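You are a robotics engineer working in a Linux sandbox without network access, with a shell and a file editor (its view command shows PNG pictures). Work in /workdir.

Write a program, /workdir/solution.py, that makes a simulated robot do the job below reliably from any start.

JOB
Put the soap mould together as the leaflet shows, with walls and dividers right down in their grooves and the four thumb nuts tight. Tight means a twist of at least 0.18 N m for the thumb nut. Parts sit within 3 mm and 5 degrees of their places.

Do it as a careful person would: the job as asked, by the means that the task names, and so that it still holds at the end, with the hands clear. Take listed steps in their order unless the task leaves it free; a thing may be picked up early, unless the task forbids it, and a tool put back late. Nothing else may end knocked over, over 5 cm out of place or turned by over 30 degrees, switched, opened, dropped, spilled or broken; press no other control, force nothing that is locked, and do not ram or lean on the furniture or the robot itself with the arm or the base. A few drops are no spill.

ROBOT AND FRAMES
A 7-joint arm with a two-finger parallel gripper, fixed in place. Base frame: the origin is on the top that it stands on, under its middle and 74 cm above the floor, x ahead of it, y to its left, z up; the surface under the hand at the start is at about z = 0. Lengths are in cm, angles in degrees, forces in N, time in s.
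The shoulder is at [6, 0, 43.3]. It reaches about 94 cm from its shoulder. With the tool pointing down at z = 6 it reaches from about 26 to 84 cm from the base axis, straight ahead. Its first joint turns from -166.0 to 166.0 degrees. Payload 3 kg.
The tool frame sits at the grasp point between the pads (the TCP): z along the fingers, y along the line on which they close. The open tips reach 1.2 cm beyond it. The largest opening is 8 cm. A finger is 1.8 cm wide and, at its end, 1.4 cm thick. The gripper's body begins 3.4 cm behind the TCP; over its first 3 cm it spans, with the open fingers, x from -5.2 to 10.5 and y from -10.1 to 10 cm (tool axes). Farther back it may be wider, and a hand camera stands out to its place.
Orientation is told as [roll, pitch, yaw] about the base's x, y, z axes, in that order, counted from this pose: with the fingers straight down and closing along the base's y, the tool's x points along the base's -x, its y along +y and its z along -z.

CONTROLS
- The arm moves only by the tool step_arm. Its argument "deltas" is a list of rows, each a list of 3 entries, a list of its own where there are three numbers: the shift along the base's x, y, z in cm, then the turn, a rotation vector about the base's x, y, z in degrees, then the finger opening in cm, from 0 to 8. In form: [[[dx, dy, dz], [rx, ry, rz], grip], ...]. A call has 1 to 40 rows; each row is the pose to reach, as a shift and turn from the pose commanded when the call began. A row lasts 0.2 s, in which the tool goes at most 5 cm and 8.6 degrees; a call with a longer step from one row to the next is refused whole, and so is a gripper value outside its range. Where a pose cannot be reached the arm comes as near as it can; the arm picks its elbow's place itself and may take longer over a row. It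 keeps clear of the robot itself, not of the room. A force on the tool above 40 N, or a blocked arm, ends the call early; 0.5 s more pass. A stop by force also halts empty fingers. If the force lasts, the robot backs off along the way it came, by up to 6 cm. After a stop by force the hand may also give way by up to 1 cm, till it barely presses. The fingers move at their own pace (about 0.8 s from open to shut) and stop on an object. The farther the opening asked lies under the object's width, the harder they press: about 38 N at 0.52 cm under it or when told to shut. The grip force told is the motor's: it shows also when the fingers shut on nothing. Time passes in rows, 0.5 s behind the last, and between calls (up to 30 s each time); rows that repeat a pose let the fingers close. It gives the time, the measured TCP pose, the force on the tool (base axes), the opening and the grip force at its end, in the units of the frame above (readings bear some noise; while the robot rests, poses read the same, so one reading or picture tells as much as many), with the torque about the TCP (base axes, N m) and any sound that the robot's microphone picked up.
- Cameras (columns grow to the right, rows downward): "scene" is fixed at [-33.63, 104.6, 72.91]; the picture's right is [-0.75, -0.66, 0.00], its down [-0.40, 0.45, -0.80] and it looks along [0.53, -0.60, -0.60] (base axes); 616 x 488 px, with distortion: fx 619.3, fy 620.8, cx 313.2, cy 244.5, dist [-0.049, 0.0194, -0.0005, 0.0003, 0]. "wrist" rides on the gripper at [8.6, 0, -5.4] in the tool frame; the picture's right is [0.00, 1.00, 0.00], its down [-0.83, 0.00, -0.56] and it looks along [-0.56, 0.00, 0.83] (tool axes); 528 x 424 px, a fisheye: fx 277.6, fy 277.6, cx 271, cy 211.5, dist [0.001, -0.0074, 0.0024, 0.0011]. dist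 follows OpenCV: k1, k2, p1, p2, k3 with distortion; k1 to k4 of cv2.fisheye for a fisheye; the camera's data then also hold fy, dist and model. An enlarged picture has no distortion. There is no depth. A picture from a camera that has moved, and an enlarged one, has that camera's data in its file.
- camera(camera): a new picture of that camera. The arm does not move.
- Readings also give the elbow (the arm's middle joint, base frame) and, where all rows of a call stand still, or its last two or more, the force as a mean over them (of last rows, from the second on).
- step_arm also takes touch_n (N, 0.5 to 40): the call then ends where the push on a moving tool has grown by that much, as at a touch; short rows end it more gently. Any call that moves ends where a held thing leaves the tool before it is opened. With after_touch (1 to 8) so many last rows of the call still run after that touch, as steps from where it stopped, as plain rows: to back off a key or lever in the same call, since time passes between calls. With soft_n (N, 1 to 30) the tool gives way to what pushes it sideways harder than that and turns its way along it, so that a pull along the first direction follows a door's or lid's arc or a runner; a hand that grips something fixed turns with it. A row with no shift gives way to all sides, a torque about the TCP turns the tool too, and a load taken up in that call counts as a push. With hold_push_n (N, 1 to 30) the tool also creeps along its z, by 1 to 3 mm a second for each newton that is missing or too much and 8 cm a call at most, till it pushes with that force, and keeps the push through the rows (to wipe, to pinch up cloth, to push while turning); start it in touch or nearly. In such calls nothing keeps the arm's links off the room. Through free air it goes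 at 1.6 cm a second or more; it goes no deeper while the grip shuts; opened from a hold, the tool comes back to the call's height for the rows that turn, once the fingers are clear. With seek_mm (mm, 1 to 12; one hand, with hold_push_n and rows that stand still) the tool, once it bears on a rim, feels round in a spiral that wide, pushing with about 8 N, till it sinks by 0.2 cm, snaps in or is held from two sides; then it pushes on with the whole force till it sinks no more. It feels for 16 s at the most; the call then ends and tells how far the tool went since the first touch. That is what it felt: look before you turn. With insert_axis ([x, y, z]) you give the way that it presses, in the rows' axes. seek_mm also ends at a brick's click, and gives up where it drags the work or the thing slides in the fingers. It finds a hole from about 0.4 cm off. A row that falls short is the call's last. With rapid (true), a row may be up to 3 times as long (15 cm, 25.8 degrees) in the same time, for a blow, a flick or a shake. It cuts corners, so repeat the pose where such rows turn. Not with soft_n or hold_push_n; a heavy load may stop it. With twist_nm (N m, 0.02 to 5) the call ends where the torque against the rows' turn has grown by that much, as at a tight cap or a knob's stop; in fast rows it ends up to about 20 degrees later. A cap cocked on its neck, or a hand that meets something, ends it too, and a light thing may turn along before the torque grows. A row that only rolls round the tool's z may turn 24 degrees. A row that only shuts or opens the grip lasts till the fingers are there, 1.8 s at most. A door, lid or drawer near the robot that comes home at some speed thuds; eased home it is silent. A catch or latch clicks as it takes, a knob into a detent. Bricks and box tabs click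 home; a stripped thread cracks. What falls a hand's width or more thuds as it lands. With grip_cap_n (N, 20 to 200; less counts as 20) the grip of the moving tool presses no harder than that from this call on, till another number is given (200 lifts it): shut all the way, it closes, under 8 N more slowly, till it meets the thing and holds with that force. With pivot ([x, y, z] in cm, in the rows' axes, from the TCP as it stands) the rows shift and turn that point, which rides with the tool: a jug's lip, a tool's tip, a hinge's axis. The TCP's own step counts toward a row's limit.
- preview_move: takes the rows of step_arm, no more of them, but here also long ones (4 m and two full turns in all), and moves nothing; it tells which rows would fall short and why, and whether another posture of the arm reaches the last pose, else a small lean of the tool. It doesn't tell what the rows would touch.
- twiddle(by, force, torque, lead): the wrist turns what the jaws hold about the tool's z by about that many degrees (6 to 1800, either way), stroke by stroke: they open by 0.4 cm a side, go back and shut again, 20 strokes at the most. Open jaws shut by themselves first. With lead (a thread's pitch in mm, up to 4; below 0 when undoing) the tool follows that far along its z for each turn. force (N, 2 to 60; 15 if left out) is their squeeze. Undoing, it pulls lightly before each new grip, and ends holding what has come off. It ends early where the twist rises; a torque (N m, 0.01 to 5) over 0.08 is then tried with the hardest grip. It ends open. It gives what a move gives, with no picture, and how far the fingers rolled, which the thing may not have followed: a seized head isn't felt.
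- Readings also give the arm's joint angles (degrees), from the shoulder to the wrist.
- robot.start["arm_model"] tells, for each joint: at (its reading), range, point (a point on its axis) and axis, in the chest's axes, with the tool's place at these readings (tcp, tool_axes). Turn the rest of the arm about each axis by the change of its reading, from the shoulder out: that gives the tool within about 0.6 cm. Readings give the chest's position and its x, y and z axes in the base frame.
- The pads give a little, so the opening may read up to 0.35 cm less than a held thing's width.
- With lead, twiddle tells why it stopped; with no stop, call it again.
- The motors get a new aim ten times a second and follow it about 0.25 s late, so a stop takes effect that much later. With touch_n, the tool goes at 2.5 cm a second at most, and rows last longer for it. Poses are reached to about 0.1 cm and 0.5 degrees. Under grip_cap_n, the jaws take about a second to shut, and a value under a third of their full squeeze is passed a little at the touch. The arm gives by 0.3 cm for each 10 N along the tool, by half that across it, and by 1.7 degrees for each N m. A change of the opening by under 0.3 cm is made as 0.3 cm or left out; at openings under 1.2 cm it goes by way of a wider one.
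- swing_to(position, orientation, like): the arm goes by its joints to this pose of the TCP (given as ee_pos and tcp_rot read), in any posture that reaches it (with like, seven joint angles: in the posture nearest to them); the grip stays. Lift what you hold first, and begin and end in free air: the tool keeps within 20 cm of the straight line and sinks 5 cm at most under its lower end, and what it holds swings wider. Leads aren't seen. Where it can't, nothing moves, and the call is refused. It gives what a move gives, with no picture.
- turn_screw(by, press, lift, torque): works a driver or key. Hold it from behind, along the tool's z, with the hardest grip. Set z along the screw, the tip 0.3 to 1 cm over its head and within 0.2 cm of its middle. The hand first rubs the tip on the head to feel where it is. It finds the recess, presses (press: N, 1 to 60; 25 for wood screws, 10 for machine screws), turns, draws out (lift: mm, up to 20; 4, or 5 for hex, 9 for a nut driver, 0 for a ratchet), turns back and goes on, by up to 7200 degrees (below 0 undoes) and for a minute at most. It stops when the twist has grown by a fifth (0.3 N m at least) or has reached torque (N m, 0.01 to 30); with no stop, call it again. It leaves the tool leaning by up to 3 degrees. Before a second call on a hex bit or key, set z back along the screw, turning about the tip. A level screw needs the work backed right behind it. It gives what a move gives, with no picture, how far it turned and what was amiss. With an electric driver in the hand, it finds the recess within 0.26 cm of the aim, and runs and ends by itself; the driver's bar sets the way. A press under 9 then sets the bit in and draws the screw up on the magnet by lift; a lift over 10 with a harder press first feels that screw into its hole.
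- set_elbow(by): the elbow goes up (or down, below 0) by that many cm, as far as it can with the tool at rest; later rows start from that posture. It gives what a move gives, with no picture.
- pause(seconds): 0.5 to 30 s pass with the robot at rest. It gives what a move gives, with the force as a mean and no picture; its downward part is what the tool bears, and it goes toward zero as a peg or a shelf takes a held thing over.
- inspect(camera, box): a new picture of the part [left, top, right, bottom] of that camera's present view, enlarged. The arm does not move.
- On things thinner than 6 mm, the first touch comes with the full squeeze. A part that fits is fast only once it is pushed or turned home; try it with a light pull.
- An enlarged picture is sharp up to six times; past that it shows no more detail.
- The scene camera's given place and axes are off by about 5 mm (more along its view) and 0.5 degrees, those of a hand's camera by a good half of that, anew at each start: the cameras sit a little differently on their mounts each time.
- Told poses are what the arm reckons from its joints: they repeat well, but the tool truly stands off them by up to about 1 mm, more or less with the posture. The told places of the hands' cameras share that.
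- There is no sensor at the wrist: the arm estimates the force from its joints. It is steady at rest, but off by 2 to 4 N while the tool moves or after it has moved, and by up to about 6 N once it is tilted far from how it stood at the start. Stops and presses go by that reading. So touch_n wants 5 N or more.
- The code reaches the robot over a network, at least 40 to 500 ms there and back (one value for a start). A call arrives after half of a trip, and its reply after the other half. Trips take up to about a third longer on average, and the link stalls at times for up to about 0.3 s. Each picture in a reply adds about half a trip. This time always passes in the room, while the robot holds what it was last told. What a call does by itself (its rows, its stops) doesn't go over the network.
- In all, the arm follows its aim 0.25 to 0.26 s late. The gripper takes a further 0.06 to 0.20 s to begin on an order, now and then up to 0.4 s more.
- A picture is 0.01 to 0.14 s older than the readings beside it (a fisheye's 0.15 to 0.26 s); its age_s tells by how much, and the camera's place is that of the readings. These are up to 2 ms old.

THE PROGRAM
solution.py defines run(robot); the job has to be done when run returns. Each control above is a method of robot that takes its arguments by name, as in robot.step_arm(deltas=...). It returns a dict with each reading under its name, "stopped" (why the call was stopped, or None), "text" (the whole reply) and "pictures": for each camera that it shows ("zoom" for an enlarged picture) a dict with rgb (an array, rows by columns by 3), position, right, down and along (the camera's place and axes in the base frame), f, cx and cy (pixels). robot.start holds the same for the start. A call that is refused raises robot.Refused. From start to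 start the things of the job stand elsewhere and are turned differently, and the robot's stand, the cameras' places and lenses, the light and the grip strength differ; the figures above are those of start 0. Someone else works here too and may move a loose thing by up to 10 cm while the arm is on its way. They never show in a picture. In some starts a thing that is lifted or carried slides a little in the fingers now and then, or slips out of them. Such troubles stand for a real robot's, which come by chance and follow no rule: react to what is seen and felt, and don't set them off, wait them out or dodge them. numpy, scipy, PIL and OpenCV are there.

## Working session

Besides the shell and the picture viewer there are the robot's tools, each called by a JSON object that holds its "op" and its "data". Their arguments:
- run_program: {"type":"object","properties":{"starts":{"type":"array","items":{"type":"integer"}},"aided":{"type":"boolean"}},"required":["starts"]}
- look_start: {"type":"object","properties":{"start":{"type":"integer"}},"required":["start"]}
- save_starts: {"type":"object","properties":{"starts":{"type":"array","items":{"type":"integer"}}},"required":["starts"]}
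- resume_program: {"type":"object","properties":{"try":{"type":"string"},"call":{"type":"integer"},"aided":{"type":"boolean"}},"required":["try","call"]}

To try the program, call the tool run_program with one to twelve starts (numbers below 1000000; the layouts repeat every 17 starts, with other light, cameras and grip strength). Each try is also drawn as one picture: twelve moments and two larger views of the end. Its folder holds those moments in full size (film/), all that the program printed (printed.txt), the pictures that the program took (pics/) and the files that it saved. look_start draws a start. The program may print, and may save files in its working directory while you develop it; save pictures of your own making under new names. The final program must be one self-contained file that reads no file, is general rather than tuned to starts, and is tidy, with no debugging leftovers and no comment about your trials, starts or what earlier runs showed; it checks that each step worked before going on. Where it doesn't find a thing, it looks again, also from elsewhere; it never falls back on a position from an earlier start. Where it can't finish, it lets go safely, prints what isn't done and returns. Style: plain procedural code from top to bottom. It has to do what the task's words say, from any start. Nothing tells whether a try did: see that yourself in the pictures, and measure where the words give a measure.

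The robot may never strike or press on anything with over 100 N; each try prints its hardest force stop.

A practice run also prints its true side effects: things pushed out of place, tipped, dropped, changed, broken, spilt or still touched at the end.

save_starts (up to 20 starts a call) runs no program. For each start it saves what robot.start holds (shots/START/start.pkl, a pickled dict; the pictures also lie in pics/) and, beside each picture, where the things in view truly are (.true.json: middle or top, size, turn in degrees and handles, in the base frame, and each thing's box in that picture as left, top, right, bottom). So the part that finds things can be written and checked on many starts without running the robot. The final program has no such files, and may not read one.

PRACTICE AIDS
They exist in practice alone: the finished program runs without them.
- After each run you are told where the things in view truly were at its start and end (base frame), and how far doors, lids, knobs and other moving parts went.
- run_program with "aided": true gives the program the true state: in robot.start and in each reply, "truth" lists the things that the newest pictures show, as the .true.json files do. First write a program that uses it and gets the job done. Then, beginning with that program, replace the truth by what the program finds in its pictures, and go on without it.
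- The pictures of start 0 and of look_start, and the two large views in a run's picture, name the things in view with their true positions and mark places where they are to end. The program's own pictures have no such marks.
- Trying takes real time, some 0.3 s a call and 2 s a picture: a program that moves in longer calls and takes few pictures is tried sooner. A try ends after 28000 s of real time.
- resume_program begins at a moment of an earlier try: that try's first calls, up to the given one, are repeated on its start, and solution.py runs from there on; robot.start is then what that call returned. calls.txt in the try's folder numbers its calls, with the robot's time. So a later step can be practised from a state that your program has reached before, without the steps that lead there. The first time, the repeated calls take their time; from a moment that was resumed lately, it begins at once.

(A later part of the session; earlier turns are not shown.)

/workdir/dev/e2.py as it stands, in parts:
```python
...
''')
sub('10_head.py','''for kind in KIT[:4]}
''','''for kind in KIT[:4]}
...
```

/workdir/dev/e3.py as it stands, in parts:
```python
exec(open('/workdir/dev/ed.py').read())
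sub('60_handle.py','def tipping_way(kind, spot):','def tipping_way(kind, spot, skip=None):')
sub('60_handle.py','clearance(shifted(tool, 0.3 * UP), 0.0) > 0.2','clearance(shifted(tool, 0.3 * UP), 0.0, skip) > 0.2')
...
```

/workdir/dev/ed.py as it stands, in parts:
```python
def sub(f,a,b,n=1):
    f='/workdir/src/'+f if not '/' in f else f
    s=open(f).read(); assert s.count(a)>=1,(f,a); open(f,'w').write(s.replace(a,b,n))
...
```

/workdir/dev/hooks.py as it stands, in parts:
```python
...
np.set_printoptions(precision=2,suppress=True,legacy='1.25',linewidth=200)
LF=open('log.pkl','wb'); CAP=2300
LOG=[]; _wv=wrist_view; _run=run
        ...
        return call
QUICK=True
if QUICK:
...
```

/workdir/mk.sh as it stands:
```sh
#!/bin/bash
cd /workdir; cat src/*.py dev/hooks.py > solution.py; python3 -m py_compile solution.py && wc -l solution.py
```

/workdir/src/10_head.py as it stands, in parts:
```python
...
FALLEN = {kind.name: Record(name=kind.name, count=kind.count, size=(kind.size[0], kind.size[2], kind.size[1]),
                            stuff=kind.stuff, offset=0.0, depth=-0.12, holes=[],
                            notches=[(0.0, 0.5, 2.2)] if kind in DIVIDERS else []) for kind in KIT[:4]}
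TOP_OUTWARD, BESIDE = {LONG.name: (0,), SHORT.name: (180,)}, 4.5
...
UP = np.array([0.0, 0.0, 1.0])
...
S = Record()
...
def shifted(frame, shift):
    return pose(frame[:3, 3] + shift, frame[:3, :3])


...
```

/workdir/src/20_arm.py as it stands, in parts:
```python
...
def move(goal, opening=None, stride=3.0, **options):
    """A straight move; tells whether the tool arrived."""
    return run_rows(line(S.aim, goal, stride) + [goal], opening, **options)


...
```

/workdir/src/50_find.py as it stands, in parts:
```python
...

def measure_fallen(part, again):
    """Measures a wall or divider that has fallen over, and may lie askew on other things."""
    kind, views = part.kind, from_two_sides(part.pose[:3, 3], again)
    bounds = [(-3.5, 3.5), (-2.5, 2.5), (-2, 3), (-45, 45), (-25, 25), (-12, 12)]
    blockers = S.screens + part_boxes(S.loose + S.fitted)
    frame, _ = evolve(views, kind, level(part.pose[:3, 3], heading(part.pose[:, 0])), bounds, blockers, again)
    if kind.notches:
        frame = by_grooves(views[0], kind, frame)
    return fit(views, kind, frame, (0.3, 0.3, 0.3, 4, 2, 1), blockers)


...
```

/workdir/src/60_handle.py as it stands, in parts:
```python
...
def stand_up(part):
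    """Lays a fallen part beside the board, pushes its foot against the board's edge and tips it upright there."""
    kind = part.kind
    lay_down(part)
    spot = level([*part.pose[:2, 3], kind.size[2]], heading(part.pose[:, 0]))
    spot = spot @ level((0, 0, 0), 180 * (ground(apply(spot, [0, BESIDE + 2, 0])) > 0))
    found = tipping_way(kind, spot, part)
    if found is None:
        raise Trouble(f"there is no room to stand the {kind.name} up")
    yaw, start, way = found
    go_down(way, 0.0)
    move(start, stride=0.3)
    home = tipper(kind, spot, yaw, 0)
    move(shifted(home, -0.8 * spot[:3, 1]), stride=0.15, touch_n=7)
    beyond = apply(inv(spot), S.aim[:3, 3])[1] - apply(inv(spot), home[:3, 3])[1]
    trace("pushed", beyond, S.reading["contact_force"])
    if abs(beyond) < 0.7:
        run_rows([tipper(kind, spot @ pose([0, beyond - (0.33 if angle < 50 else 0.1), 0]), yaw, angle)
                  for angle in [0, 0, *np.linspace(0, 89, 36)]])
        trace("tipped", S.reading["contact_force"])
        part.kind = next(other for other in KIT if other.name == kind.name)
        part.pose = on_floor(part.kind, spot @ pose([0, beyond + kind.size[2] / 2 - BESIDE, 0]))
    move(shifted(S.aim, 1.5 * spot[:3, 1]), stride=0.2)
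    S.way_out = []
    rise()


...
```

{"op": "run_program", "data": {"starts": [2,4,6,8,10,12,13,14,15,16], "aided": true}}

```text
start 2: the program ran to its end; ended at 374 s after 165 calls; force stops 0; side effects: none; picture: runs/030_start2/film.png
truly, at the start (base frame, cm): side wall middle [33.5, 60.0, 3.5], turned -180.0 degrees; end wall middle [34.5, 66.0, 3.5], turned -180.0 degrees; clamp bar middle [29.0, 76.2, 1.8], turned -95.0 degrees; side wall middle [33.5, 22.0, 3.5], turned 0.0 degrees; end wall middle [34.5, 16.0, 3.5], turned 0.0 degrees; clamp bar middle [37.7, -4.5, 0.6], turned -93.0 degrees; long divider middle [34.5, 71.5, 3.4], turned 0.0 degrees; short divider middle [34.5, 10.5, 3.4], turned 0.0 degrees; thumb nut middle [16.9, 48.4, 2.4], turned 0.0 degrees; thumb nut middle [11.6, 46.7, 1.2], turned -133.0 degrees; thumb nut middle [13.8, 39.8, 1.2], turned 68.0 degrees; thumb nut middle [11.1, 27.4, 1.2], turned 51.0 degrees; mould base middle [34.5, 41.0, 5.4], turned -90.0 degrees; mould work board middle [31.5, 41.0, 1.2], turned -90.0 degrees; soap mould leaflet middle [59.2, 44.0, 13.3], turned -89.0 degrees
truly, at the end (base frame, cm): side wall middle [33.5, 60.2, 3.5], turned -180.0 degrees; end wall middle [34.5, 66.2, 3.5], turned -180.0 degrees; clamp bar middle [29.0, 76.4, 1.8], turned -95.0 degrees; side wall middle [33.5, 22.2, 3.5], turned 0.0 degrees; end wall middle [34.5, 16.2, 3.5], turned 0.0 degrees; clamp bar middle [37.7, -4.5, 0.6], turned -93.0 degrees; long divider middle [34.5, 71.8, 3.4], turned 0.0 degrees; short divider middle [10.5, 62.1, 0.2], turned -90.0 degrees; thumb nut middle [16.9, 48.6, 2.4], turned 0.0 degrees; thumb nut middle [11.6, 46.7, 1.2], turned -133.0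 degrees; thumb nut middle [13.8, 39.9, 1.2], turned 70.0 degrees; thumb nut middle [11.1, 27.4, 1.2], turned 51.0 degrees; mould work board middle [31.5, 41.2, 1.2], turned -90.0 degrees; mould base middle [34.5, 41.2, 5.4], turned -90.0 degrees
dropped short divider [([39.5, 3.6, 1.4], 5.0, 90)]
Trying again: the short divider has slipped out of the fingers.
cap

start 4: the program ran to its end; ended at 357 s after 169 calls; force stops 0; side effects: none; picture: runs/030_start4/film.png
truly, at the start (base frame, cm): side wall middle [33.5, 55.0, 3.5], turned -180.0 degrees; end wall middle [34.5, 61.0, 3.5], turned -180.0 degrees; clamp bar middle [32.9, 75.4, 1.8], turned -115.0 degrees; side wall middle [33.5, 17.0, 3.5], turned 0.0 degrees; end wall middle [34.5, 11.0, 3.5], turned 0.0 degrees; clamp bar middle [34.4, -5.2, 1.3], turned -90.0 degrees; long divider middle [34.5, 66.5, 3.4], turned 0.0 degrees; short divider middle [34.5, 5.5, 3.4], turned 0.0 degrees; thumb nut middle [12.7, 48.1, 1.2], turned 57.0 degrees; thumb nut middle [21.8, 42.0, 2.4], turned -63.0 degrees; thumb nut middle [12.0, 34.0, 1.2], turned -110.0 degrees; thumb nut middle [19.0, 25.5, 2.4], turned -90.0 degrees; soap mould leaflet middle [58.7, 36.8, 13.3], turned -90.0 degrees; mould base middle [34.5, 36.0, 5.4], turned -90.0 degrees; mould work board middle [31.5, 36.0, 1.2], turned -90.0 degrees
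truly, at the end (base frame, cm): side wall middle [33.5, 55.0, 3.5], turned -180.0 degrees; end wall middle [34.5, 61.0, 3.5], turned -180.0 degrees; clamp bar middle [32.9, 75.4, 1.8], turned -115.0 degrees; side wall middle [33.5, 17.0, 3.5], turned 0.0 degrees; end wall middle [34.5, 11.3, 3.5], turned 0.0 degrees; clamp bar middle [34.4, -5.2, 1.3], turned -90.0 degrees; long divider middle [34.5, 66.5, 3.4], turned 0.0 degrees; short divider middle [38.8, 8.6, 2.3], turned 0.0 degrees; thumb nut middle [12.7, 48.1, 1.2], turned 57.0 degrees; thumb nut middle [21.8, 42.0, 2.4], turned -63.0 degrees; thumb nut middle [12.0, 34.0, 1.2], turned -110.0 degrees; thumb nut middle [19.0, 25.5, 2.4], turned -90.0 degrees; mould base middle [34.5, 36.0, 5.4], turned -90.0 degrees; mould work board middle [31.5, 36.0, 1.2], turned -90.0 degrees; soap mould leaflet middle [58.7, 36.8, 13.3], turned -90.0 degrees
dropped short divider [([34.8, 8.6, 2.3], 0.0, 63)]
cap

start 6: the program ran to its end; ended at 388 s after 187 calls; force stops 0; side effects: none; picture: runs/030_start6/film.png
truly, at the start (base frame, cm): side wall middle [20.0, 33.5, 3.5], turned -90.0 degrees; end wall middle [14.0, 34.5, 3.5], turned -90.0 degrees; clamp bar middle [0.2, 40.2, 1.8], turned 28.0 degrees; side wall middle [58.0, 33.5, 3.5], turned 90.0 degrees; end wall middle [64.0, 34.5, 3.5], turned 90.0 degrees; clamp bar middle [82.0, 33.1, 1.5], turned -65.0 degrees; long divider middle [8.5, 34.5, 3.4], turned 90.0 degrees; short divider middle [69.5, 34.5, 3.4], turned 90.0 degrees; thumb nut middle [31.8, 10.4, 1.2], turned -114.0 degrees; thumb nut middle [34.8, 16.1, 2.4], turned -14.0 degrees; thumb nut middle [42.4, 15.2, 2.4], turned 111.0 degrees; thumb nut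 middle [46.9, 13.2, 1.3], turned 1.0 degrees; soap mould leaflet middle [39.0, 58.5, 13.3], turned 0.0 degrees; mould base middle [39.0, 34.5, 5.4], turned 0.0 degrees; mould work board middle [39.0, 31.5, 1.2], turned 0.0 degrees
truly, at the end (base frame, cm): side wall middle [20.0, 33.5, 3.5], turned -90.0 degrees; end wall middle [14.0, 34.5, 3.5], turned -90.0 degrees; side wall middle [58.0, 33.5, 3.5], turned 90.0 degrees; end wall middle [64.0, 34.5, 3.5], turned 90.0 degrees; clamp bar middle [82.0, 33.1, 1.5], turned -65.0 degrees; long divider middle [8.5, 34.5, 3.4], turned 90.0 degrees; short divider middle [62.0, 14.8, 2.2], turned 0.0 degrees; thumb nut middle [31.8, 10.4, 1.2], turned -114.0 degrees; thumb nut middle [34.8, 16.1, 2.4], turned -14.0 degrees; thumb nut middle [42.4, 15.2, 2.4], turned 111.0 degrees; thumb nut middle [46.9, 13.2, 1.3], turned 1.0 degrees; mould work board middle [39.0, 31.5, 1.2], turned 0.0 degrees; mould base middle [39.0, 34.5, 5.4], turned 0.0 degrees
dropped short divider [([67.5, 35.5, 2.2], 90.0, 66)]
Trying again: the fingers did not get the short divider.
cap

start 8: the program ran to its end; ended at 365 s after 157 calls; force stops 0; side effects: mould short is still touched; picture: runs/030_start8/film.png
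truly, at the start (base frame, cm): side wall middle [33.5, 55.0, 3.5], turned 180.0 degrees; end wall middle [34.5, 61.0, 3.5], turned 180.0 degrees; clamp bar middle [39.0, 76.9, 1.7], turned -4.0 degrees; side wall middle [33.5, 17.0, 3.5], turned 0.0 degrees; end wall middle [34.5, 11.0, 3.5], turned 0.0 degrees; clamp bar middle [31.7, -9.8, 0.6], turned -111.0 degrees; long divider middle [34.5, 66.5, 3.4], turned 0.0 degrees; short divider middle [34.5, 5.5, 3.4], turned 0.0 degrees; thumb nut middle [21.7, 43.5, 2.4], turned -134.0 degrees; thumb nut middle [13.2, 37.3, 1.2], turned 27.0 degrees; thumb nut middle [9.0, 30.2, 1.2], turned 142.0 degrees; thumb nut middle [14.0, 25.6, 1.2], turned 157.0 degrees; mould work board middle [31.5, 36.0, 1.2], turned -90.0 degrees; mould base middle [34.5, 36.0, 5.4], turned -90.0 degrees
truly, at the end (base frame, cm): side wall middle [33.5, 55.0, 3.5], turned -180.0 degrees; end wall middle [34.5, 61.0, 3.5], turned -180.0 degrees; clamp bar middle [39.0, 77.0, 1.7], turned -4.0 degrees; side wall middle [33.5, 17.0, 3.5], turned 0.0 degrees; end wall middle [34.5, 11.0, 3.5], turned 0.0 degrees; clamp bar middle [31.7, -9.8, 0.6], turned -111.0 degrees; long divider middle [34.5, 66.5, 3.4], turned 0.0 degrees; short divider middle [43.3, -7.2, 0.2], turned -1.0 degrees; thumb nut middle [21.7, 43.5, 2.4], turned -134.0 degrees; thumb nut middle [13.2, 37.3, 1.2], turned 27.0 degrees; thumb nut middle [9.0, 30.2, 1.2], turned 142.0 degrees; thumb nut middle [14.0, 25.6, 1.2], turned 157.0 degrees; mould base middle [34.5, 36.0, 5.4], turned -90.0 degrees; mould work board middle [31.5, 36.0, 1.2], turned -90.0 degrees
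dropped short divider [([34.4, 3.1, 2.1], 0.0, 110)]
cap

start 10: the program ran to its end; ended at 352 s after 198 calls; force stops 0; side effects: none; picture: runs/030_start10/film.png
truly, at the start (base frame, cm): side wall middle [33.5, 55.0, 3.5], turned -180.0 degrees; end wall middle [34.5, 61.0, 3.5], turned -180.0 degrees; clamp bar middle [34.0, 75.3, 1.8], turned -106.0 degrees; side wall middle [33.5, 17.0, 3.5], turned 0.0 degrees; end wall middle [34.5, 11.0, 3.5], turned 0.0 degrees; clamp bar middle [33.2, -6.5, 1.5], turned -16.0 degrees; long divider middle [34.5, 66.5, 3.4], turned 0.0 degrees; short divider middle [34.5, 5.5, 3.4], turned 0.0 degrees; thumb nut middle [11.0, 44.9, 1.2], turned 6.0 degrees; thumb nut middle [15.9, 37.1, 2.4], turned -89.0 degrees; thumb nut middle [10.6, 34.3, 1.2], turned -113.0 degrees; thumb nut middle [13.7, 28.4, 1.2], turned 89.0 degrees; mould base middle [34.5, 36.0, 5.4], turned -90.0 degrees; mould work board middle [31.5, 36.0, 1.2], turned -90.0 degrees; soap mould leaflet middle [58.5, 36.0, 13.3], turned -90.0 degrees
truly, at the end (base frame, cm): side wall middle [33.6, 55.0, 3.5], turned 180.0 degrees; end wall middle [34.6, 61.0, 3.5], turned 180.0 degrees; clamp bar middle [34.1, 75.3, 1.8], turned -106.0 degrees; side wall middle [12.4, 63.2, 1.0], turned -91.0 degrees; end wall middle [34.5, 11.0, 3.5], turned 0.0 degrees; clamp bar middle [33.2, -6.5, 1.5], turned -16.0 degrees; long divider middle [34.6, 66.5, 3.4], turned 0.0 degrees; short divider middle [34.5, 5.5, 3.4], turned 0.0 degrees; thumb nut middle [11.0, 44.9, 1.2], turned 6.0 degrees; thumb nut middle [16.0, 37.1, 2.4], turned -89.0 degrees; thumb nut middle [10.6, 34.3, 1.2], turned -113.0 degrees; thumb nut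 middle [13.7, 28.4, 1.2], turned 89.0 degrees; mould work board middle [31.6, 36.0, 1.2], turned -90.0 degrees; mould base middle [34.6, 36.0, 5.4], turned -90.0 degrees
dropped side wall [([1.9, 46.7, 1.0], -90.0, 90)]
Trying again: the side wall has slipped out of the fingers.
cap

start 12: the program ran to its end; ended at 362 s after 189 calls; force stops 0; side effects: mould side0 is still touched; picture: runs/030_start12/film.png
truly, at the start (base frame, cm): side wall middle [33.5, 55.0, 3.5], turned 180.0 degrees; end wall middle [34.5, 61.0, 3.5], turned 180.0 degrees; clamp bar middle [36.5, 72.5, 1.8], turned -90.0 degrees; side wall middle [33.5, 17.0, 3.5], turned 0.0 degrees; end wall middle [34.5, 11.0, 3.5], turned 0.0 degrees; clamp bar middle [39.6, -8.3, 1.3], turned -123.0 degrees; long divider middle [34.5, 66.5, 3.4], turned 0.0 degrees; short divider middle [34.5, 5.5, 3.4], turned 0.0 degrees; thumb nut middle [13.0, 45.7, 1.2], turned 55.0 degrees; thumb nut middle [9.4, 41.3, 1.2], turned 87.0 degrees; thumb nut middle [9.8, 28.9, 1.2], turned -127.0 degrees; thumb nut middle [15.4, 27.3, 2.4], turned 104.0 degrees; mould work board middle [31.5, 36.0, 1.2], turned -90.0 degrees; mould base middle [34.5, 36.0, 5.4], turned -90.0 degrees
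truly, at the end (base frame, cm): side wall middle [12.9, 65.0, 1.0], turned 90.0 degrees; end wall middle [34.7, 60.9, 3.5], turned 180.0 degrees; clamp bar middle [36.7, 72.5, 1.8], turned -90.0 degrees; side wall middle [33.6, 17.0, 3.5], turned 0.0 degrees; end wall middle [34.5, 11.0, 3.5], turned 0.0 degrees; long divider middle [34.7, 66.5, 3.4], turned 0.0 degrees; short divider middle [34.5, 5.5, 3.4], turned 0.0 degrees; thumb nut middle [15.5, 27.3, 2.4], turned 104.0 degrees; mould work board middle [31.6, 36.0, 1.2], turned -90.0 degrees; mould base middle [34.6, 36.0, 5.4], turned -90.0 degrees
dropped side wall [([33.0, 58.1, 2.9], 0.0, 69)]
cap

start 13: the program ran to its end; ended at 233 s after 113 calls; force stops 0; side effects: mould short is still touched; picture: runs/030_start13/film.png
truly, at the start (base frame, cm): side wall middle [33.5, 55.0, 3.5], turned -180.0 degrees; end wall middle [34.5, 61.0, 3.5], turned -180.0 degrees; clamp bar middle [37.0, 76.8, 1.6], turned 109.0 degrees; side wall middle [33.5, 17.0, 3.5], turned 0.0 degrees; end wall middle [34.5, 11.0, 3.5], turned 0.0 degrees; clamp bar middle [35.2, -6.4, 1.5], turned 10.0 degrees; long divider middle [34.5, 66.5, 3.4], turned 0.0 degrees; short divider middle [34.5, 5.5, 3.4], turned 0.0 degrees; thumb nut middle [17.9, 44.0, 2.4], turned -117.0 degrees; thumb nut middle [19.0, 39.5, 2.4], turned -90.0 degrees; thumb nut middle [13.8, 33.9, 1.2], turned -38.0 degrees; thumb nut middle [15.7, 26.8, 2.4], turned -150.0 degrees; mould base middle [34.5, 36.0, 5.4], turned -90.0 degrees; mould work board middle [31.5, 36.0, 1.2], turned -90.0 degrees; soap mould leaflet middle [58.5, 36.0, 13.3], turned -90.0 degrees
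truly, at the end (base frame, cm): side wall middle [33.5, 55.0, 3.5], turned -180.0 degrees; end wall middle [34.5, 61.0, 3.5], turned -180.0 degrees; clamp bar middle [37.0, 76.8, 1.6], turned 109.0 degrees; side wall middle [33.5, 17.0, 3.5], turned 0.0 degrees; end wall middle [34.5, 11.0, 3.5], turned 0.0 degrees; clamp bar middle [35.2, -6.4, 1.5], turned 10.0 degrees; long divider middle [34.5, 66.5, 3.4], turned 0.0 degrees; short divider middle [14.9, 47.2, 14.9], turned -90.0 degrees; thumb nut middle [17.9, 44.0, 2.4], turned -117.0 degrees; thumb nut middle [19.0, 39.5, 2.4], turned -90.0 degrees; thumb nut middle [13.8, 33.9, 1.2], turned -39.0 degrees; thumb nut middle [15.7, 26.8, 2.4], turned -150.0 degrees; mould work board middle [31.5, 36.0, 1.2], turned -90.0 degrees; mould base middle [34.5, 36.0, 5.4], turned -90.0 degrees
dropped short divider [([34.5, 33.9, 3.4], -3.0, 90)]
OK picked standing short divider [14.92 47.65 17.12][ 0.   0.2 89.9] [([14.9, 47.2, 14.9], -90.0, 0)]

start 14: the program ran to its end; ended at 371 s after 156 calls; force stops 0; side effects: none; picture: runs/030_start14/film.png
truly, at the start (base frame, cm): side wall middle [33.5, 55.0, 3.5], turned -180.0 degrees; end wall middle [34.5, 61.0, 3.5], turned -180.0 degrees; clamp bar middle [34.3, 75.8, 1.8], turned -46.0 degrees; side wall middle [33.5, 17.0, 3.5], turned 0.0 degrees; end wall middle [34.5, 11.0, 3.5], turned 0.0 degrees; clamp bar middle [34.3, -3.8, 1.8], turned 44.0 degrees; long divider middle [34.5, 66.5, 3.4], turned 0.0 degrees; short divider middle [34.5, 5.5, 3.4], turned 0.0 degrees; thumb nut middle [9.4, 52.6, 1.2], turned -61.0 degrees; thumb nut middle [14.0, 39.3, 1.2], turned 145.0 degrees; thumb nut middle [13.9, 29.9, 1.2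], turned -170.0 degrees; thumb nut middle [17.1, 23.2, 2.4], turned -59.0 degrees; soap mould leaflet middle [58.5, 36.0, 13.3], turned -90.0 degrees; mould base middle [34.5, 36.0, 5.4], turned -90.0 degrees; mould work board middle [31.5, 36.0, 1.2], turned -90.0 degrees
truly, at the end (base frame, cm): side wall middle [33.5, 55.0, 3.5], turned -180.0 degrees; end wall middle [34.5, 61.0, 3.5], turned -180.0 degrees; clamp bar middle [34.3, 75.8, 1.8], turned -46.0 degrees; side wall middle [33.5, 17.0, 3.5], turned 0.0 degrees; end wall middle [34.5, 11.0, 3.5], turned 0.0 degrees; clamp bar middle [34.3, -3.8, 1.8], turned 44.0 degrees; long divider middle [34.5, 66.5, 3.4], turned 0.0 degrees; short divider middle [9.5, 61.0, 0.2], turned -90.0 degrees; thumb nut middle [9.4, 52.6, 1.2], turned -61.0 degrees; thumb nut middle [14.0, 39.3, 1.2], turned 145.0 degrees; thumb nut middle [13.9, 29.9, 1.2], turned -170.0 degrees; mould work board middle [31.5, 36.0, 1.2], turned -90.0 degrees; mould base middle [34.5, 36.0, 5.4], turned -90.0 degrees
dropped short divider [([34.8, 3.9, 2.6], 4.0, 90)]
Trying again: the short divider cannot be reached.
cap

start 15: the program ran to its end; ended at 331 s after 175 calls; force stops 0; side effects: mould long is still touched; picture: runs/030_start15/film.png
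truly, at the start (base frame, cm): side wall middle [33.5, 60.0, 3.5], turned -180.0 degrees; end wall middle [34.5, 66.0, 3.5], turned -180.0 degrees; clamp bar middle [28.9, 78.8, 1.8], turned -119.0 degrees; side wall middle [33.5, 22.0, 3.5], turned 0.0 degrees; end wall middle [34.5, 16.0, 3.5], turned 0.0 degrees; clamp bar middle [32.7, -4.4, 1.2], turned -53.0 degrees; long divider middle [34.5, 71.5, 3.4], turned 0.0 degrees; short divider middle [34.5, 10.5, 3.4], turned 0.0 degrees; thumb nut middle [9.5, 51.3, 1.2], turned 61.0 degrees; thumb nut middle [13.6, 45.1, 1.2], turned 117.0 degrees; thumb nut middle [17.5, 37.0, 2.4], turned -98.0 degrees; thumb nut middle [19.0, 30.5, 2.4], turned -90.0 degrees; mould base middle [34.5, 41.0, 5.4], turned -90.0 degrees; mould work board middle [31.5, 41.0, 1.2], turned -90.0 degrees
truly, at the end (base frame, cm): side wall middle [33.6, 60.0, 3.5], turned 180.0 degrees; end wall middle [34.6, 66.0, 3.5], turned 180.0 degrees; clamp bar middle [29.0, 78.8, 1.8], turned -119.0 degrees; side wall middle [33.6, 22.0, 3.5], turned 0.0 degrees; end wall middle [34.5, 16.0, 3.5], turned 0.0 degrees; clamp bar middle [32.7, -4.4, 1.2], turned -53.0 degrees; long divider middle [14.8, 65.9, 14.9], turned 90.0 degrees; short divider middle [34.5, 10.5, 3.4], turned 0.0 degrees; thumb nut middle [9.5, 51.3, 1.2], turned 61.0 degrees; thumb nut middle [13.6, 45.1, 1.2], turned 117.0 degrees; thumb nut middle [17.6, 37.0, 2.4], turned -98.0 degrees; thumb nut middle [19.1, 30.5, 2.4], turned -90.0 degrees; mould work board middle [31.6, 41.0, 1.2], turned -90.0 degrees; mould base middle [34.6, 41.0, 5.4], turned -90.0 degrees
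dropped long divider [([17.2, 60.1, 1.4], -90.0, 90)]
OK picked standing long divider [14.79 66.39 17.08][-0.   0.1 89.8] [([14.8, 65.9, 14.9], 90.0, 0)]

start 16: the program crashed; ended at 204 s after 98 calls; force stops 0; side effects: mould long is still touched; picture: runs/030_start16/film.png
truly, at the start (base frame, cm): side wall middle [33.5, 60.0, 3.5], turned -180.0 degrees; end wall middle [34.5, 66.0, 3.5], turned -180.0 degrees; clamp bar middle [27.6, 79.5, 1.8], turned -92.0 degrees; side wall middle [33.5, 22.0, 3.5], turned 0.0 degrees; end wall middle [34.5, 16.0, 3.5], turned 0.0 degrees; clamp bar middle [32.0, 1.6, 1.8], turned 60.0 degrees; long divider middle [34.5, 71.5, 3.4], turned 0.0 degrees; short divider middle [34.5, 10.5, 3.4], turned 0.0 degrees; thumb nut middle [11.6, 53.2, 1.2], turned 92.0 degrees; thumb nut middle [11.6, 47.7, 1.2], turned -103.0 degrees; thumb nut middle [9.0, 33.8, 1.2], turned 97.0 degrees; thumb nut middle [11.6, 26.8, 1.2], turned 164.0 degrees; mould base middle [34.5, 41.0, 5.4], turned -90.0 degrees; mould work board middle [31.5, 41.0, 1.2], turned -90.0 degrees; soap mould leaflet middle [58.7, 39.8, 13.3], turned -90.0 degrees
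truly, at the end (base frame, cm): side wall middle [33.5, 60.0, 3.5], turned -180.0 degrees; end wall middle [34.5, 66.1, 3.5], turned -180.0 degrees; clamp bar middle [27.6, 79.5, 1.8], turned -92.0 degrees; side wall middle [33.5, 22.0, 3.5], turned 0.0 degrees; end wall middle [34.5, 16.0, 3.5], turned 0.0 degrees; clamp bar middle [32.0, 1.6, 1.8], turned 60.0 degrees; long divider middle [27.6, 69.7, 15.2], turned 1.0 degrees; short divider middle [34.5, 10.5, 3.4], turned 0.0 degrees; thumb nut middle [11.6, 53.2, 1.2], turned 92.0 degrees; thumb nut middle [11.6, 47.7, 1.2], turned -103.0 degrees; thumb nut middle [9.0, 33.8, 1.2], turned 97.0 degrees; thumb nut middle [11.6, 26.8, 1.2], turned 164.0 degrees; mould work board middle [31.5, 41.0, 1.2], turned -90.0 degrees; mould base middle [34.5, 41.0, 5.4], turned -90.0 degrees; soap mould leaflet middle [58.7, 39.8, 13.3], turned -90.0 degrees
dropped long divider [([34.4, 69.2, 2.6], 0.0, 90)]
Trying again: there is no room to put the long divider down.
Trying again: there is no room to put the long divider down.
Trying again: there is no room to put the long divider down.
Trying again: there is no room to put the long divider down.
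Trying again: there is no room to put the long divider down.
Trying again: there is no room to put the long divider down.
Trying again: there is no room to put the long divider down.
Trying again: there is no room to put the long divider down.
Trying again: there is no room to put the long divider down.
Trying again: there is no room to put the long divider down.
Trying again: there is no room to put the long divider down.
Trying again: there is no room to put the long divider down.
Trying again: there is no room to put the long divider down.
Trying again: there is no room to put the long divider down.
Trying again: there is no room to put the long divider down.
Trying again: there is no room to put the long divider down.
Trying again: there is no room to put the long divider down.
Trying again: there is no room to put the long divider down.
Trying again: there is no room to put the long divider down.
Trying again: there is no room to put the long divider down.
Trying again: there is no room to put the long divider down.
Trying again: there is no room to put the long divider down.
Trying again: there is no room to put the long divider down.
Trying again: there is no room to put the long divider down.
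Traceback (most recent call last):
  File "solution.py", line 1978, in run
    try: fit_one(kind)
         ~~~~~~~^^^^^^
  File "solution.py", line 1875, in fit_one
    raise Trouble(f"a {kind.name} and what comes after it are not in place")
<run_path>.Trouble: a long divider and what comes after it are not in place
```

```bash
cd /workdir; for s in 2 6 8 10 12 14 15 16; do echo == $s; awk '/dropped/{f=1} f' runs/030_start$s/trace.txt | grep -v "confirm\|gripped\|no room\|measure_standing" | sed 's/  */ /g; s/located//; s/measure_fallen//; s/short divider/S/; s/long divider/L/' | cut -c1-130 | head -30; done
```

```text
== 2
110 #13 PRINT dropped S [([39.5, 3.6, 1.4], 5.0, 90)]
130 #17  S [39.46 3.63 1.58][0.5 0.1 5. ] 0.86 
130 #17 plan ('[0. 0. 0.92][180. 0. 180.]', False)
152 #19 STOP step_arm stopped in row 8: the held thing left the tool; the commanded pose is now the measured one [39.45, 3.61, 15.
154 #19 PRINT Trying again: the S has slipped out of the fingers.
161 #21  S [39.27 3.72 1.62][ 5.9 -0.3 4.8] 0.90 
161 #21 plan ('[-4.81 -0. 0.78][180. -12. 180.]', False)
210 #23 laid [10.51 60.05 0.65][ 0. 0. -90.]
237 #23 pushed 0.08 [-2.3, -0.5, -0.1]
246 #23 tipped [-2.8, 0.6, -0.1]
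276 #28  S [12.87 60.38 1.59][ -9.6 -1. -89.7] 0.66 
287 #30  S [12.85 59.97 0.28][ -3.8 0.3 -89.6] 0.82 
287 #30 plan None
287 #30 drag [12.81 65.97 1.5 ][180. 0. 180.] [-2.83 2.83 0. ]
323 #32  S [10. 62.73 0.4 ][ 1.2 0.3 -89.5] 0.98 
323 #32 plan ('[-1.61 0. 1. ][-180. 0. -180.]', False)
359 #34 laid [10.5 62.12 0.42][ -0. -0.1 -90. ]
374 #34 PRINT cap
== 6
127 #17 PRINT dropped S [([67.5, 35.5, 2.2], 90.0, 66)]
143 #21  S [67.46 35.44 2.49][-26.8 0.6 89.6] 0.81 
143 #21 plan None
143 #21 drag [67.46 35.44 3.69][180. 0. 180.] [ 0.52 -1.93 0. ]
174 #23  S [67.49 33.55 2.43][-25.9 0.7 89.6] 0.89 
174 #23 plan None
174 #23 drag [67.49 33.55 3.63][180. 0. 180.] [-0. -7. 0.]
208 #25  S [67.43 27.32 2.47][-24.1 0.1 88.4] 0.87 
208 #25 plan None
208 #25 drag [67.43 27.32 3.67][180. 0. 180.] [-0. -5. 0.]
240 #27  S [67.52 22.82 1.62][-0.8 -0.1 86.2] 0.82 
240 #27 plan ('[-3.21 0. 1.1 ][180. -12. 144.]', False)
264 #28 PRINT Trying again: the fingers did not get the S.
275 #30  S [70.06 20.46 3.57][-41.5 -3.8 -99.2] 0.26 
288 #33  S [72.19 20.31 1.6 ][ 5.3 -0.3 78.8] 1.00 
288 #33 plan None
288 #33 drag [72.19 20.31 2.8 ][180. 0. 180.] [-2.83 -2.83 0. ]
323 #35  S [69.38 17.56 1.72][ 5.5 0.2 78.6] 0.90 
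323 #35 plan ('[0. 0. 0.8][-175. 0. -180.]', False)
357 #37 laid [62. 10.42 0.45][ 0. 0.1 -0.1]
380 #37 pushed 0.03 [-2.3, -1.4, 2.0]
388 #37 tipped [-1.0, -1.2, 1.2]
388 #37 PRINT cap
== 8
99 #12 PRINT dropped S [([34.4, 3.1, 2.1], 0.0, 110)]
121 #16  S [34.34 3.04 2.34][20. -0.4 -0. ] 0.80 
121 #16 plan None
121 #16 drag [34.34 3.04 3.54][180. 0. 180.] [7. 0. 0.]
154 #18  S [34.37 3.03 2.28][22.9 -0. -0. ] 0.92 
154 #18 plan None
154 #18 drag [34.37 3.03 3.48][180. 0. 180.] [ 4.95 -4.95 0. ]
185 #20  S [34.36 3. 2.31][23.5 -0.2 0. ] 0.90 
185 #20 plan None
185 #20 drag [34.36 3. 3.51][180. 0. 180.] [-0. -4. 0.]
218 #22  S [34.36 2.96 2.31][22.5 0.1 -0.1] 0.92 
218 #22 plan None
218 #22 drag [34.36 2.96 3.51][180. 0. 180.] [7. 0. 0.]
251 #24  S [38.65 2.17 1.61][-2.3 0.2 -0.2] 0.83 
251 #24 plan None
251 #24 drag [38.65 2.17 2.81][-180. 0. -120.] [ 2. -3.46 0. ]
283 #26  S [40.59 -1.17 1.69][-5.9 0.4 -0.2] 0.74 
283 #26 plan None
283 #26 drag [40.59 -1.17 2.89][180. 0. 180.] [-0. -4. 0.]
312 #28  S [40.6 -5.34 1.12][20.5 0.4 -0.1] 0.85 
312 #28 plan None
312 #28 drag [40.77 -5.64 2.52][180. -20. -60.] [ 6.06 -3.5 0. ]
348 #30  S [43.32 -7.05 0.54][-7.9 0.1 -0.4] 0.87 
348 #30 plan None
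348 #30 drag [43.32 -7.05 1.74][180. 0. 180.] [6. 0. 0.]
365 #30 PRINT cap
== 10
90 #12 PRINT dropped side wall [([1.9, 46.7, 1.0], -90.0, 90)]
105 #16  side wall [ 1.81 46.81 2.01][-0.6 -0.2 90.4] 0.94 
105 #16 plan ('[0. 0. 0.12][180. 0. 180.]', False)
132 #18 laid [10.39 63.15 1.95][-0. 0.1 90. ]
154 #18 pushed 0.06 [-1.1, 0.1, 0.5]
162 #18 tipped [-0.7, 2.1, 0.7]
181 #22  side wall [12.71 63.28 1.94][ 0.1 0. 90. ] 0.93 
181 #22 plan ('[0. 0. 0.6][-180. 0. -180.]', False)
207 #24 laid [10.36 63.19 2.29][ 0.1 0.1 90. ]
226 #24 pushed -0.03 [-1.3, 0.2, 1.4]
235 #24 tipped [-1.1, 0.0, 0.8]
253 #28  side wall [12.79 63.15 1.94][ 0.1 0. 89.9] 0.94 
253 #28 plan ('[0. 0. 0.6][-180. 0. -180.]', False)
279 #30 laid [10.33 63.17 1.96][ 0.1 0.1 89.8]
299 #30 pushed -0.12 [-1.2, -0.1, 0.7]
308 #30 tipped [-0.5, 0.3, 0.7]
326 #34  side wall [12.83 63.23 1.96][ 0.2 0.1 89.9] 0.93 
326 #34 plan ('[0. 0. 0.6][-180. 0. -180.]', False)
344 #36 STOP step_arm stopped in row 5: the held thing left the tool; the commanded pose is now the measured one [12.86, 63.19, 13
346 #36 PRINT Trying again: the side wall has slipped out of the fingers.
352 #37 PRINT cap
== 12
101 #12 PRINT dropped side wall [([33.0, 58.1, 2.9], 0.0, 69)]
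117 #16  side wall [32.95 57.66 3.89][20.9 -0.1 0. ] 1.00 
117 #16 plan ('[-10.8 0. 0.12][180. 0. 180.]', False)
148 #18 laid [10.54 64.98 2.02][ 0.1 -0.1 89.8]
168 #18 pushed 0.16 [-0.9, -0.3, -0.7]
177 #18 tipped [0.2, -1.6, 1.3]
196 #22  side wall [12.83 64.96 2.1 ][ 0.5 0.3 89.9] 0.97 
196 #22 plan ('[-0. 0. 0.44][-180. 0. -180.]', False)
223 #24 laid [10.49 64.95 2.03][ 0.1 -0.1 89.9]
244 #24 pushed 0.04 [-0.2, 0.8, 0.2]
252 #24 tipped [0.4, -0.7, -0.8]
272 #28  side wall [12.93 65.04 2.01][ 0.3 0.3 89.9] 1.00 
272 #28 plan ('[-0. 0. 0.52][-180. 0. -180.]', False)
299 #30 laid [10.48 65.01 2. ][ 0. -0.1 90. ]
320 #30 pushed -0.06 [-2.4, -0.3, -0.2]
328 #30 tipped [1.3, -2.0, -1.1]
347 #34  side wall [12.92 64.96 2.01][-0.1 0.1 89.9] 1.00 
347 #34 plan ('[-0. 0. 0.52][-180. 0. -180.]', False)
362 #35 PRINT cap
== 14
103 #12 PRINT dropped S [([34.8, 3.9, 2.6], 4.0, 90)]
126 #16  S [34.84 3.93 2.89][-4.9 -0.1 4.4] 0.95 
126 #16 plan ('[0. 0. 0.68][-180. 0. -180.]', False)
163 #18 laid [10.55 62.97 0.65][ 0. 0. -90.]
190 #18 pushed 0.11 [-2.8, 0.5, -2.7]
198 #18 tipped [-1.6, -0.1, -1.8]
229 #23  S [12.69 63.11 0.49][ 10.6 -0.2 -89.9] 0.69 
239 #25  S [12.8 63.15 0.28][ 6.2 -0.2 -90. ] 0.84 
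239 #25 plan None
239 #25 PRINT Trying again: the S cannot be reached.
252 #27  S [12.92 63.18 0.34][ -3.9 -0.2 -89.9] 0.80 
252 #27 plan None
252 #27 drag [12.92 63.18 1.54][180. 0. 180.] [-2.83 2.83 0. ]
289 #29  S [12.48 63.75 0.7 ][ 1.1 0.9 -89.6] 0.71 
289 #29 plan None
289 #29 drag [12.48 63.75 1.9 ][180. 0. 180.] [-4. 0. 0.]
322 #31  S [12.42 63.67 0.38][ 1.1 -0.4 -90. ] 1.00 
322 #31 plan None
322 #31 drag [12.42 63.67 1.58][180. 0. 180.] [-2.83 -2.83 0. ]
363 #33  S [ 9.6 60.98 0.35][ 1.7 0.3 -89.7] 1.00 
363 #33 plan None
363 #33 drag [ 9.6 60.98 1.55][180. 0. 180.] [0. 4. 0.]
370 #33 PRINT cap
== 15
122 #17 PRINT dropped L [([17.2, 60.1, 1.4], -90.0, 90)]
135 #21  L [17.11 60.11 1.9 ][ 7.7 0.5 -89.8] 0.77 
135 #21 plan ('[-2.51 0. 0.36][180. 0. 180.]', False)
165 #23 laid [10.34 66.01 0.9 ][-0. -0. 90.]
186 #23 pushed -0.07 [-1.3, 1.5, -0.7]
194 #23 tipped [-2.5, -7.8, 23.9]
214 #27  L [12.83 66.1 0.74][-3.6 2.4 90.2] 0.81 
214 #27 plan None
214 #27 drag [12.83 66.1 1.94][180. 0. 180.] [-3.46 2. 0. ]
245 #29  L [ 9.46 68.11 0.37][ 0.4 -0.4 91.1] 0.92 
245 #29 plan ('[-0. 0. 1.][-180. 0. -180.]', False)
276 #31 laid [10.32 66.09 0.34][-0. 0.1 90. ]
297 #31 pushed -0.20 [-0.1, 1.0, 0.0]
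306 #31 tipped [0.3, 0.6, 0.9]
314 #32 seated? [25.01 19.53 -3.21][ 0. 0. -0.2]
314 #32 plan ('[-1. -0. -1.6][180. 0. 180.]', True)
329 #35 PRINT OK picked standing L [14.79 66.39 17.08][-0. 0.1 89.8] [([14.8, 65.9, 14.9], 90.0, 0)]
== 16
101 #12 PRINT dropped L [([34.4, 69.2, 2.6], 0.0, 90)]
143 #20  L [34.41 69.21 2.81][ 0.7 -0. 179.6] 0.92 
143 #20 plan None
143 #20 drag [34.41 69.21 4.01][ 180. 0. -100.] [-7. 0. 0.]
181 #22  L [27.67 69.44 2.92][ 3.7 -0. -178.7] 0.92 
181 #22 plan ('[2.51 0. 0.12][180. 0. -0.]', False)
```

```bash
cd /workdir; cat > /tmp/e.py <<'EOF'
exec(open('/workdir/dev/ed.py').read())
sub('10_head.py','offset=0.0, depth=-0.12, holes=[],\n','offset=0.0, depth=min(-0.12, kind.size[1] - 0.9), holes=[],\n')
sub('60_handle.py','''    move(start, stride=0.3)
    home =''','''    move(shifted(start, 0.5 * UP), stride=0.3)
    if not move(shifted(start, -0.6 * UP), stride=0.1, touch_n=5):
        spot = shifted(spot, UP * (S.aim[2, 3] - start[2, 3] + 0.02))
    home =''')
sub('dev/hooks.py','QUICK=True','QUICK=False')
sub('dev/hooks.py','CAP=2300','CAP=2500')
EOF
python3 /tmp/e.py; ./mk.sh; ./dev/fk.sh
```

```text
1954 solution.py

== 1  L  robot 1475 cpu 23 
== 3  L  L  robot 1501 cpu 22 
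== 6  L  L  robot 1505 cpu 23 
== 8  L  L  robot 1502 cpu 24 
== 0  L  robot 1467 cpu 15 
== 2  L  robot 1463 cpu 20 
== 4  L  L  robot 1501 cpu 27 
== 5  L  L  robot 1512 cpu 22 
== 7  L  robot 1467 cpu 16 
== 14  L  L  L  L  robot 1585 cpu 34 
== 10  L  L  L  robot 1544 cpu 31 
== 15  L  L  robot 1505 cpu 23 
== 13  L  robot 1462 cpu 24 
== 9  L  robot 1464 cpu 22 
== 11  L  robot 1462 cpu 17 
== 12  robot 1421 cpu 15 
== 16  L  L  robot 1506 cpu 23 
```

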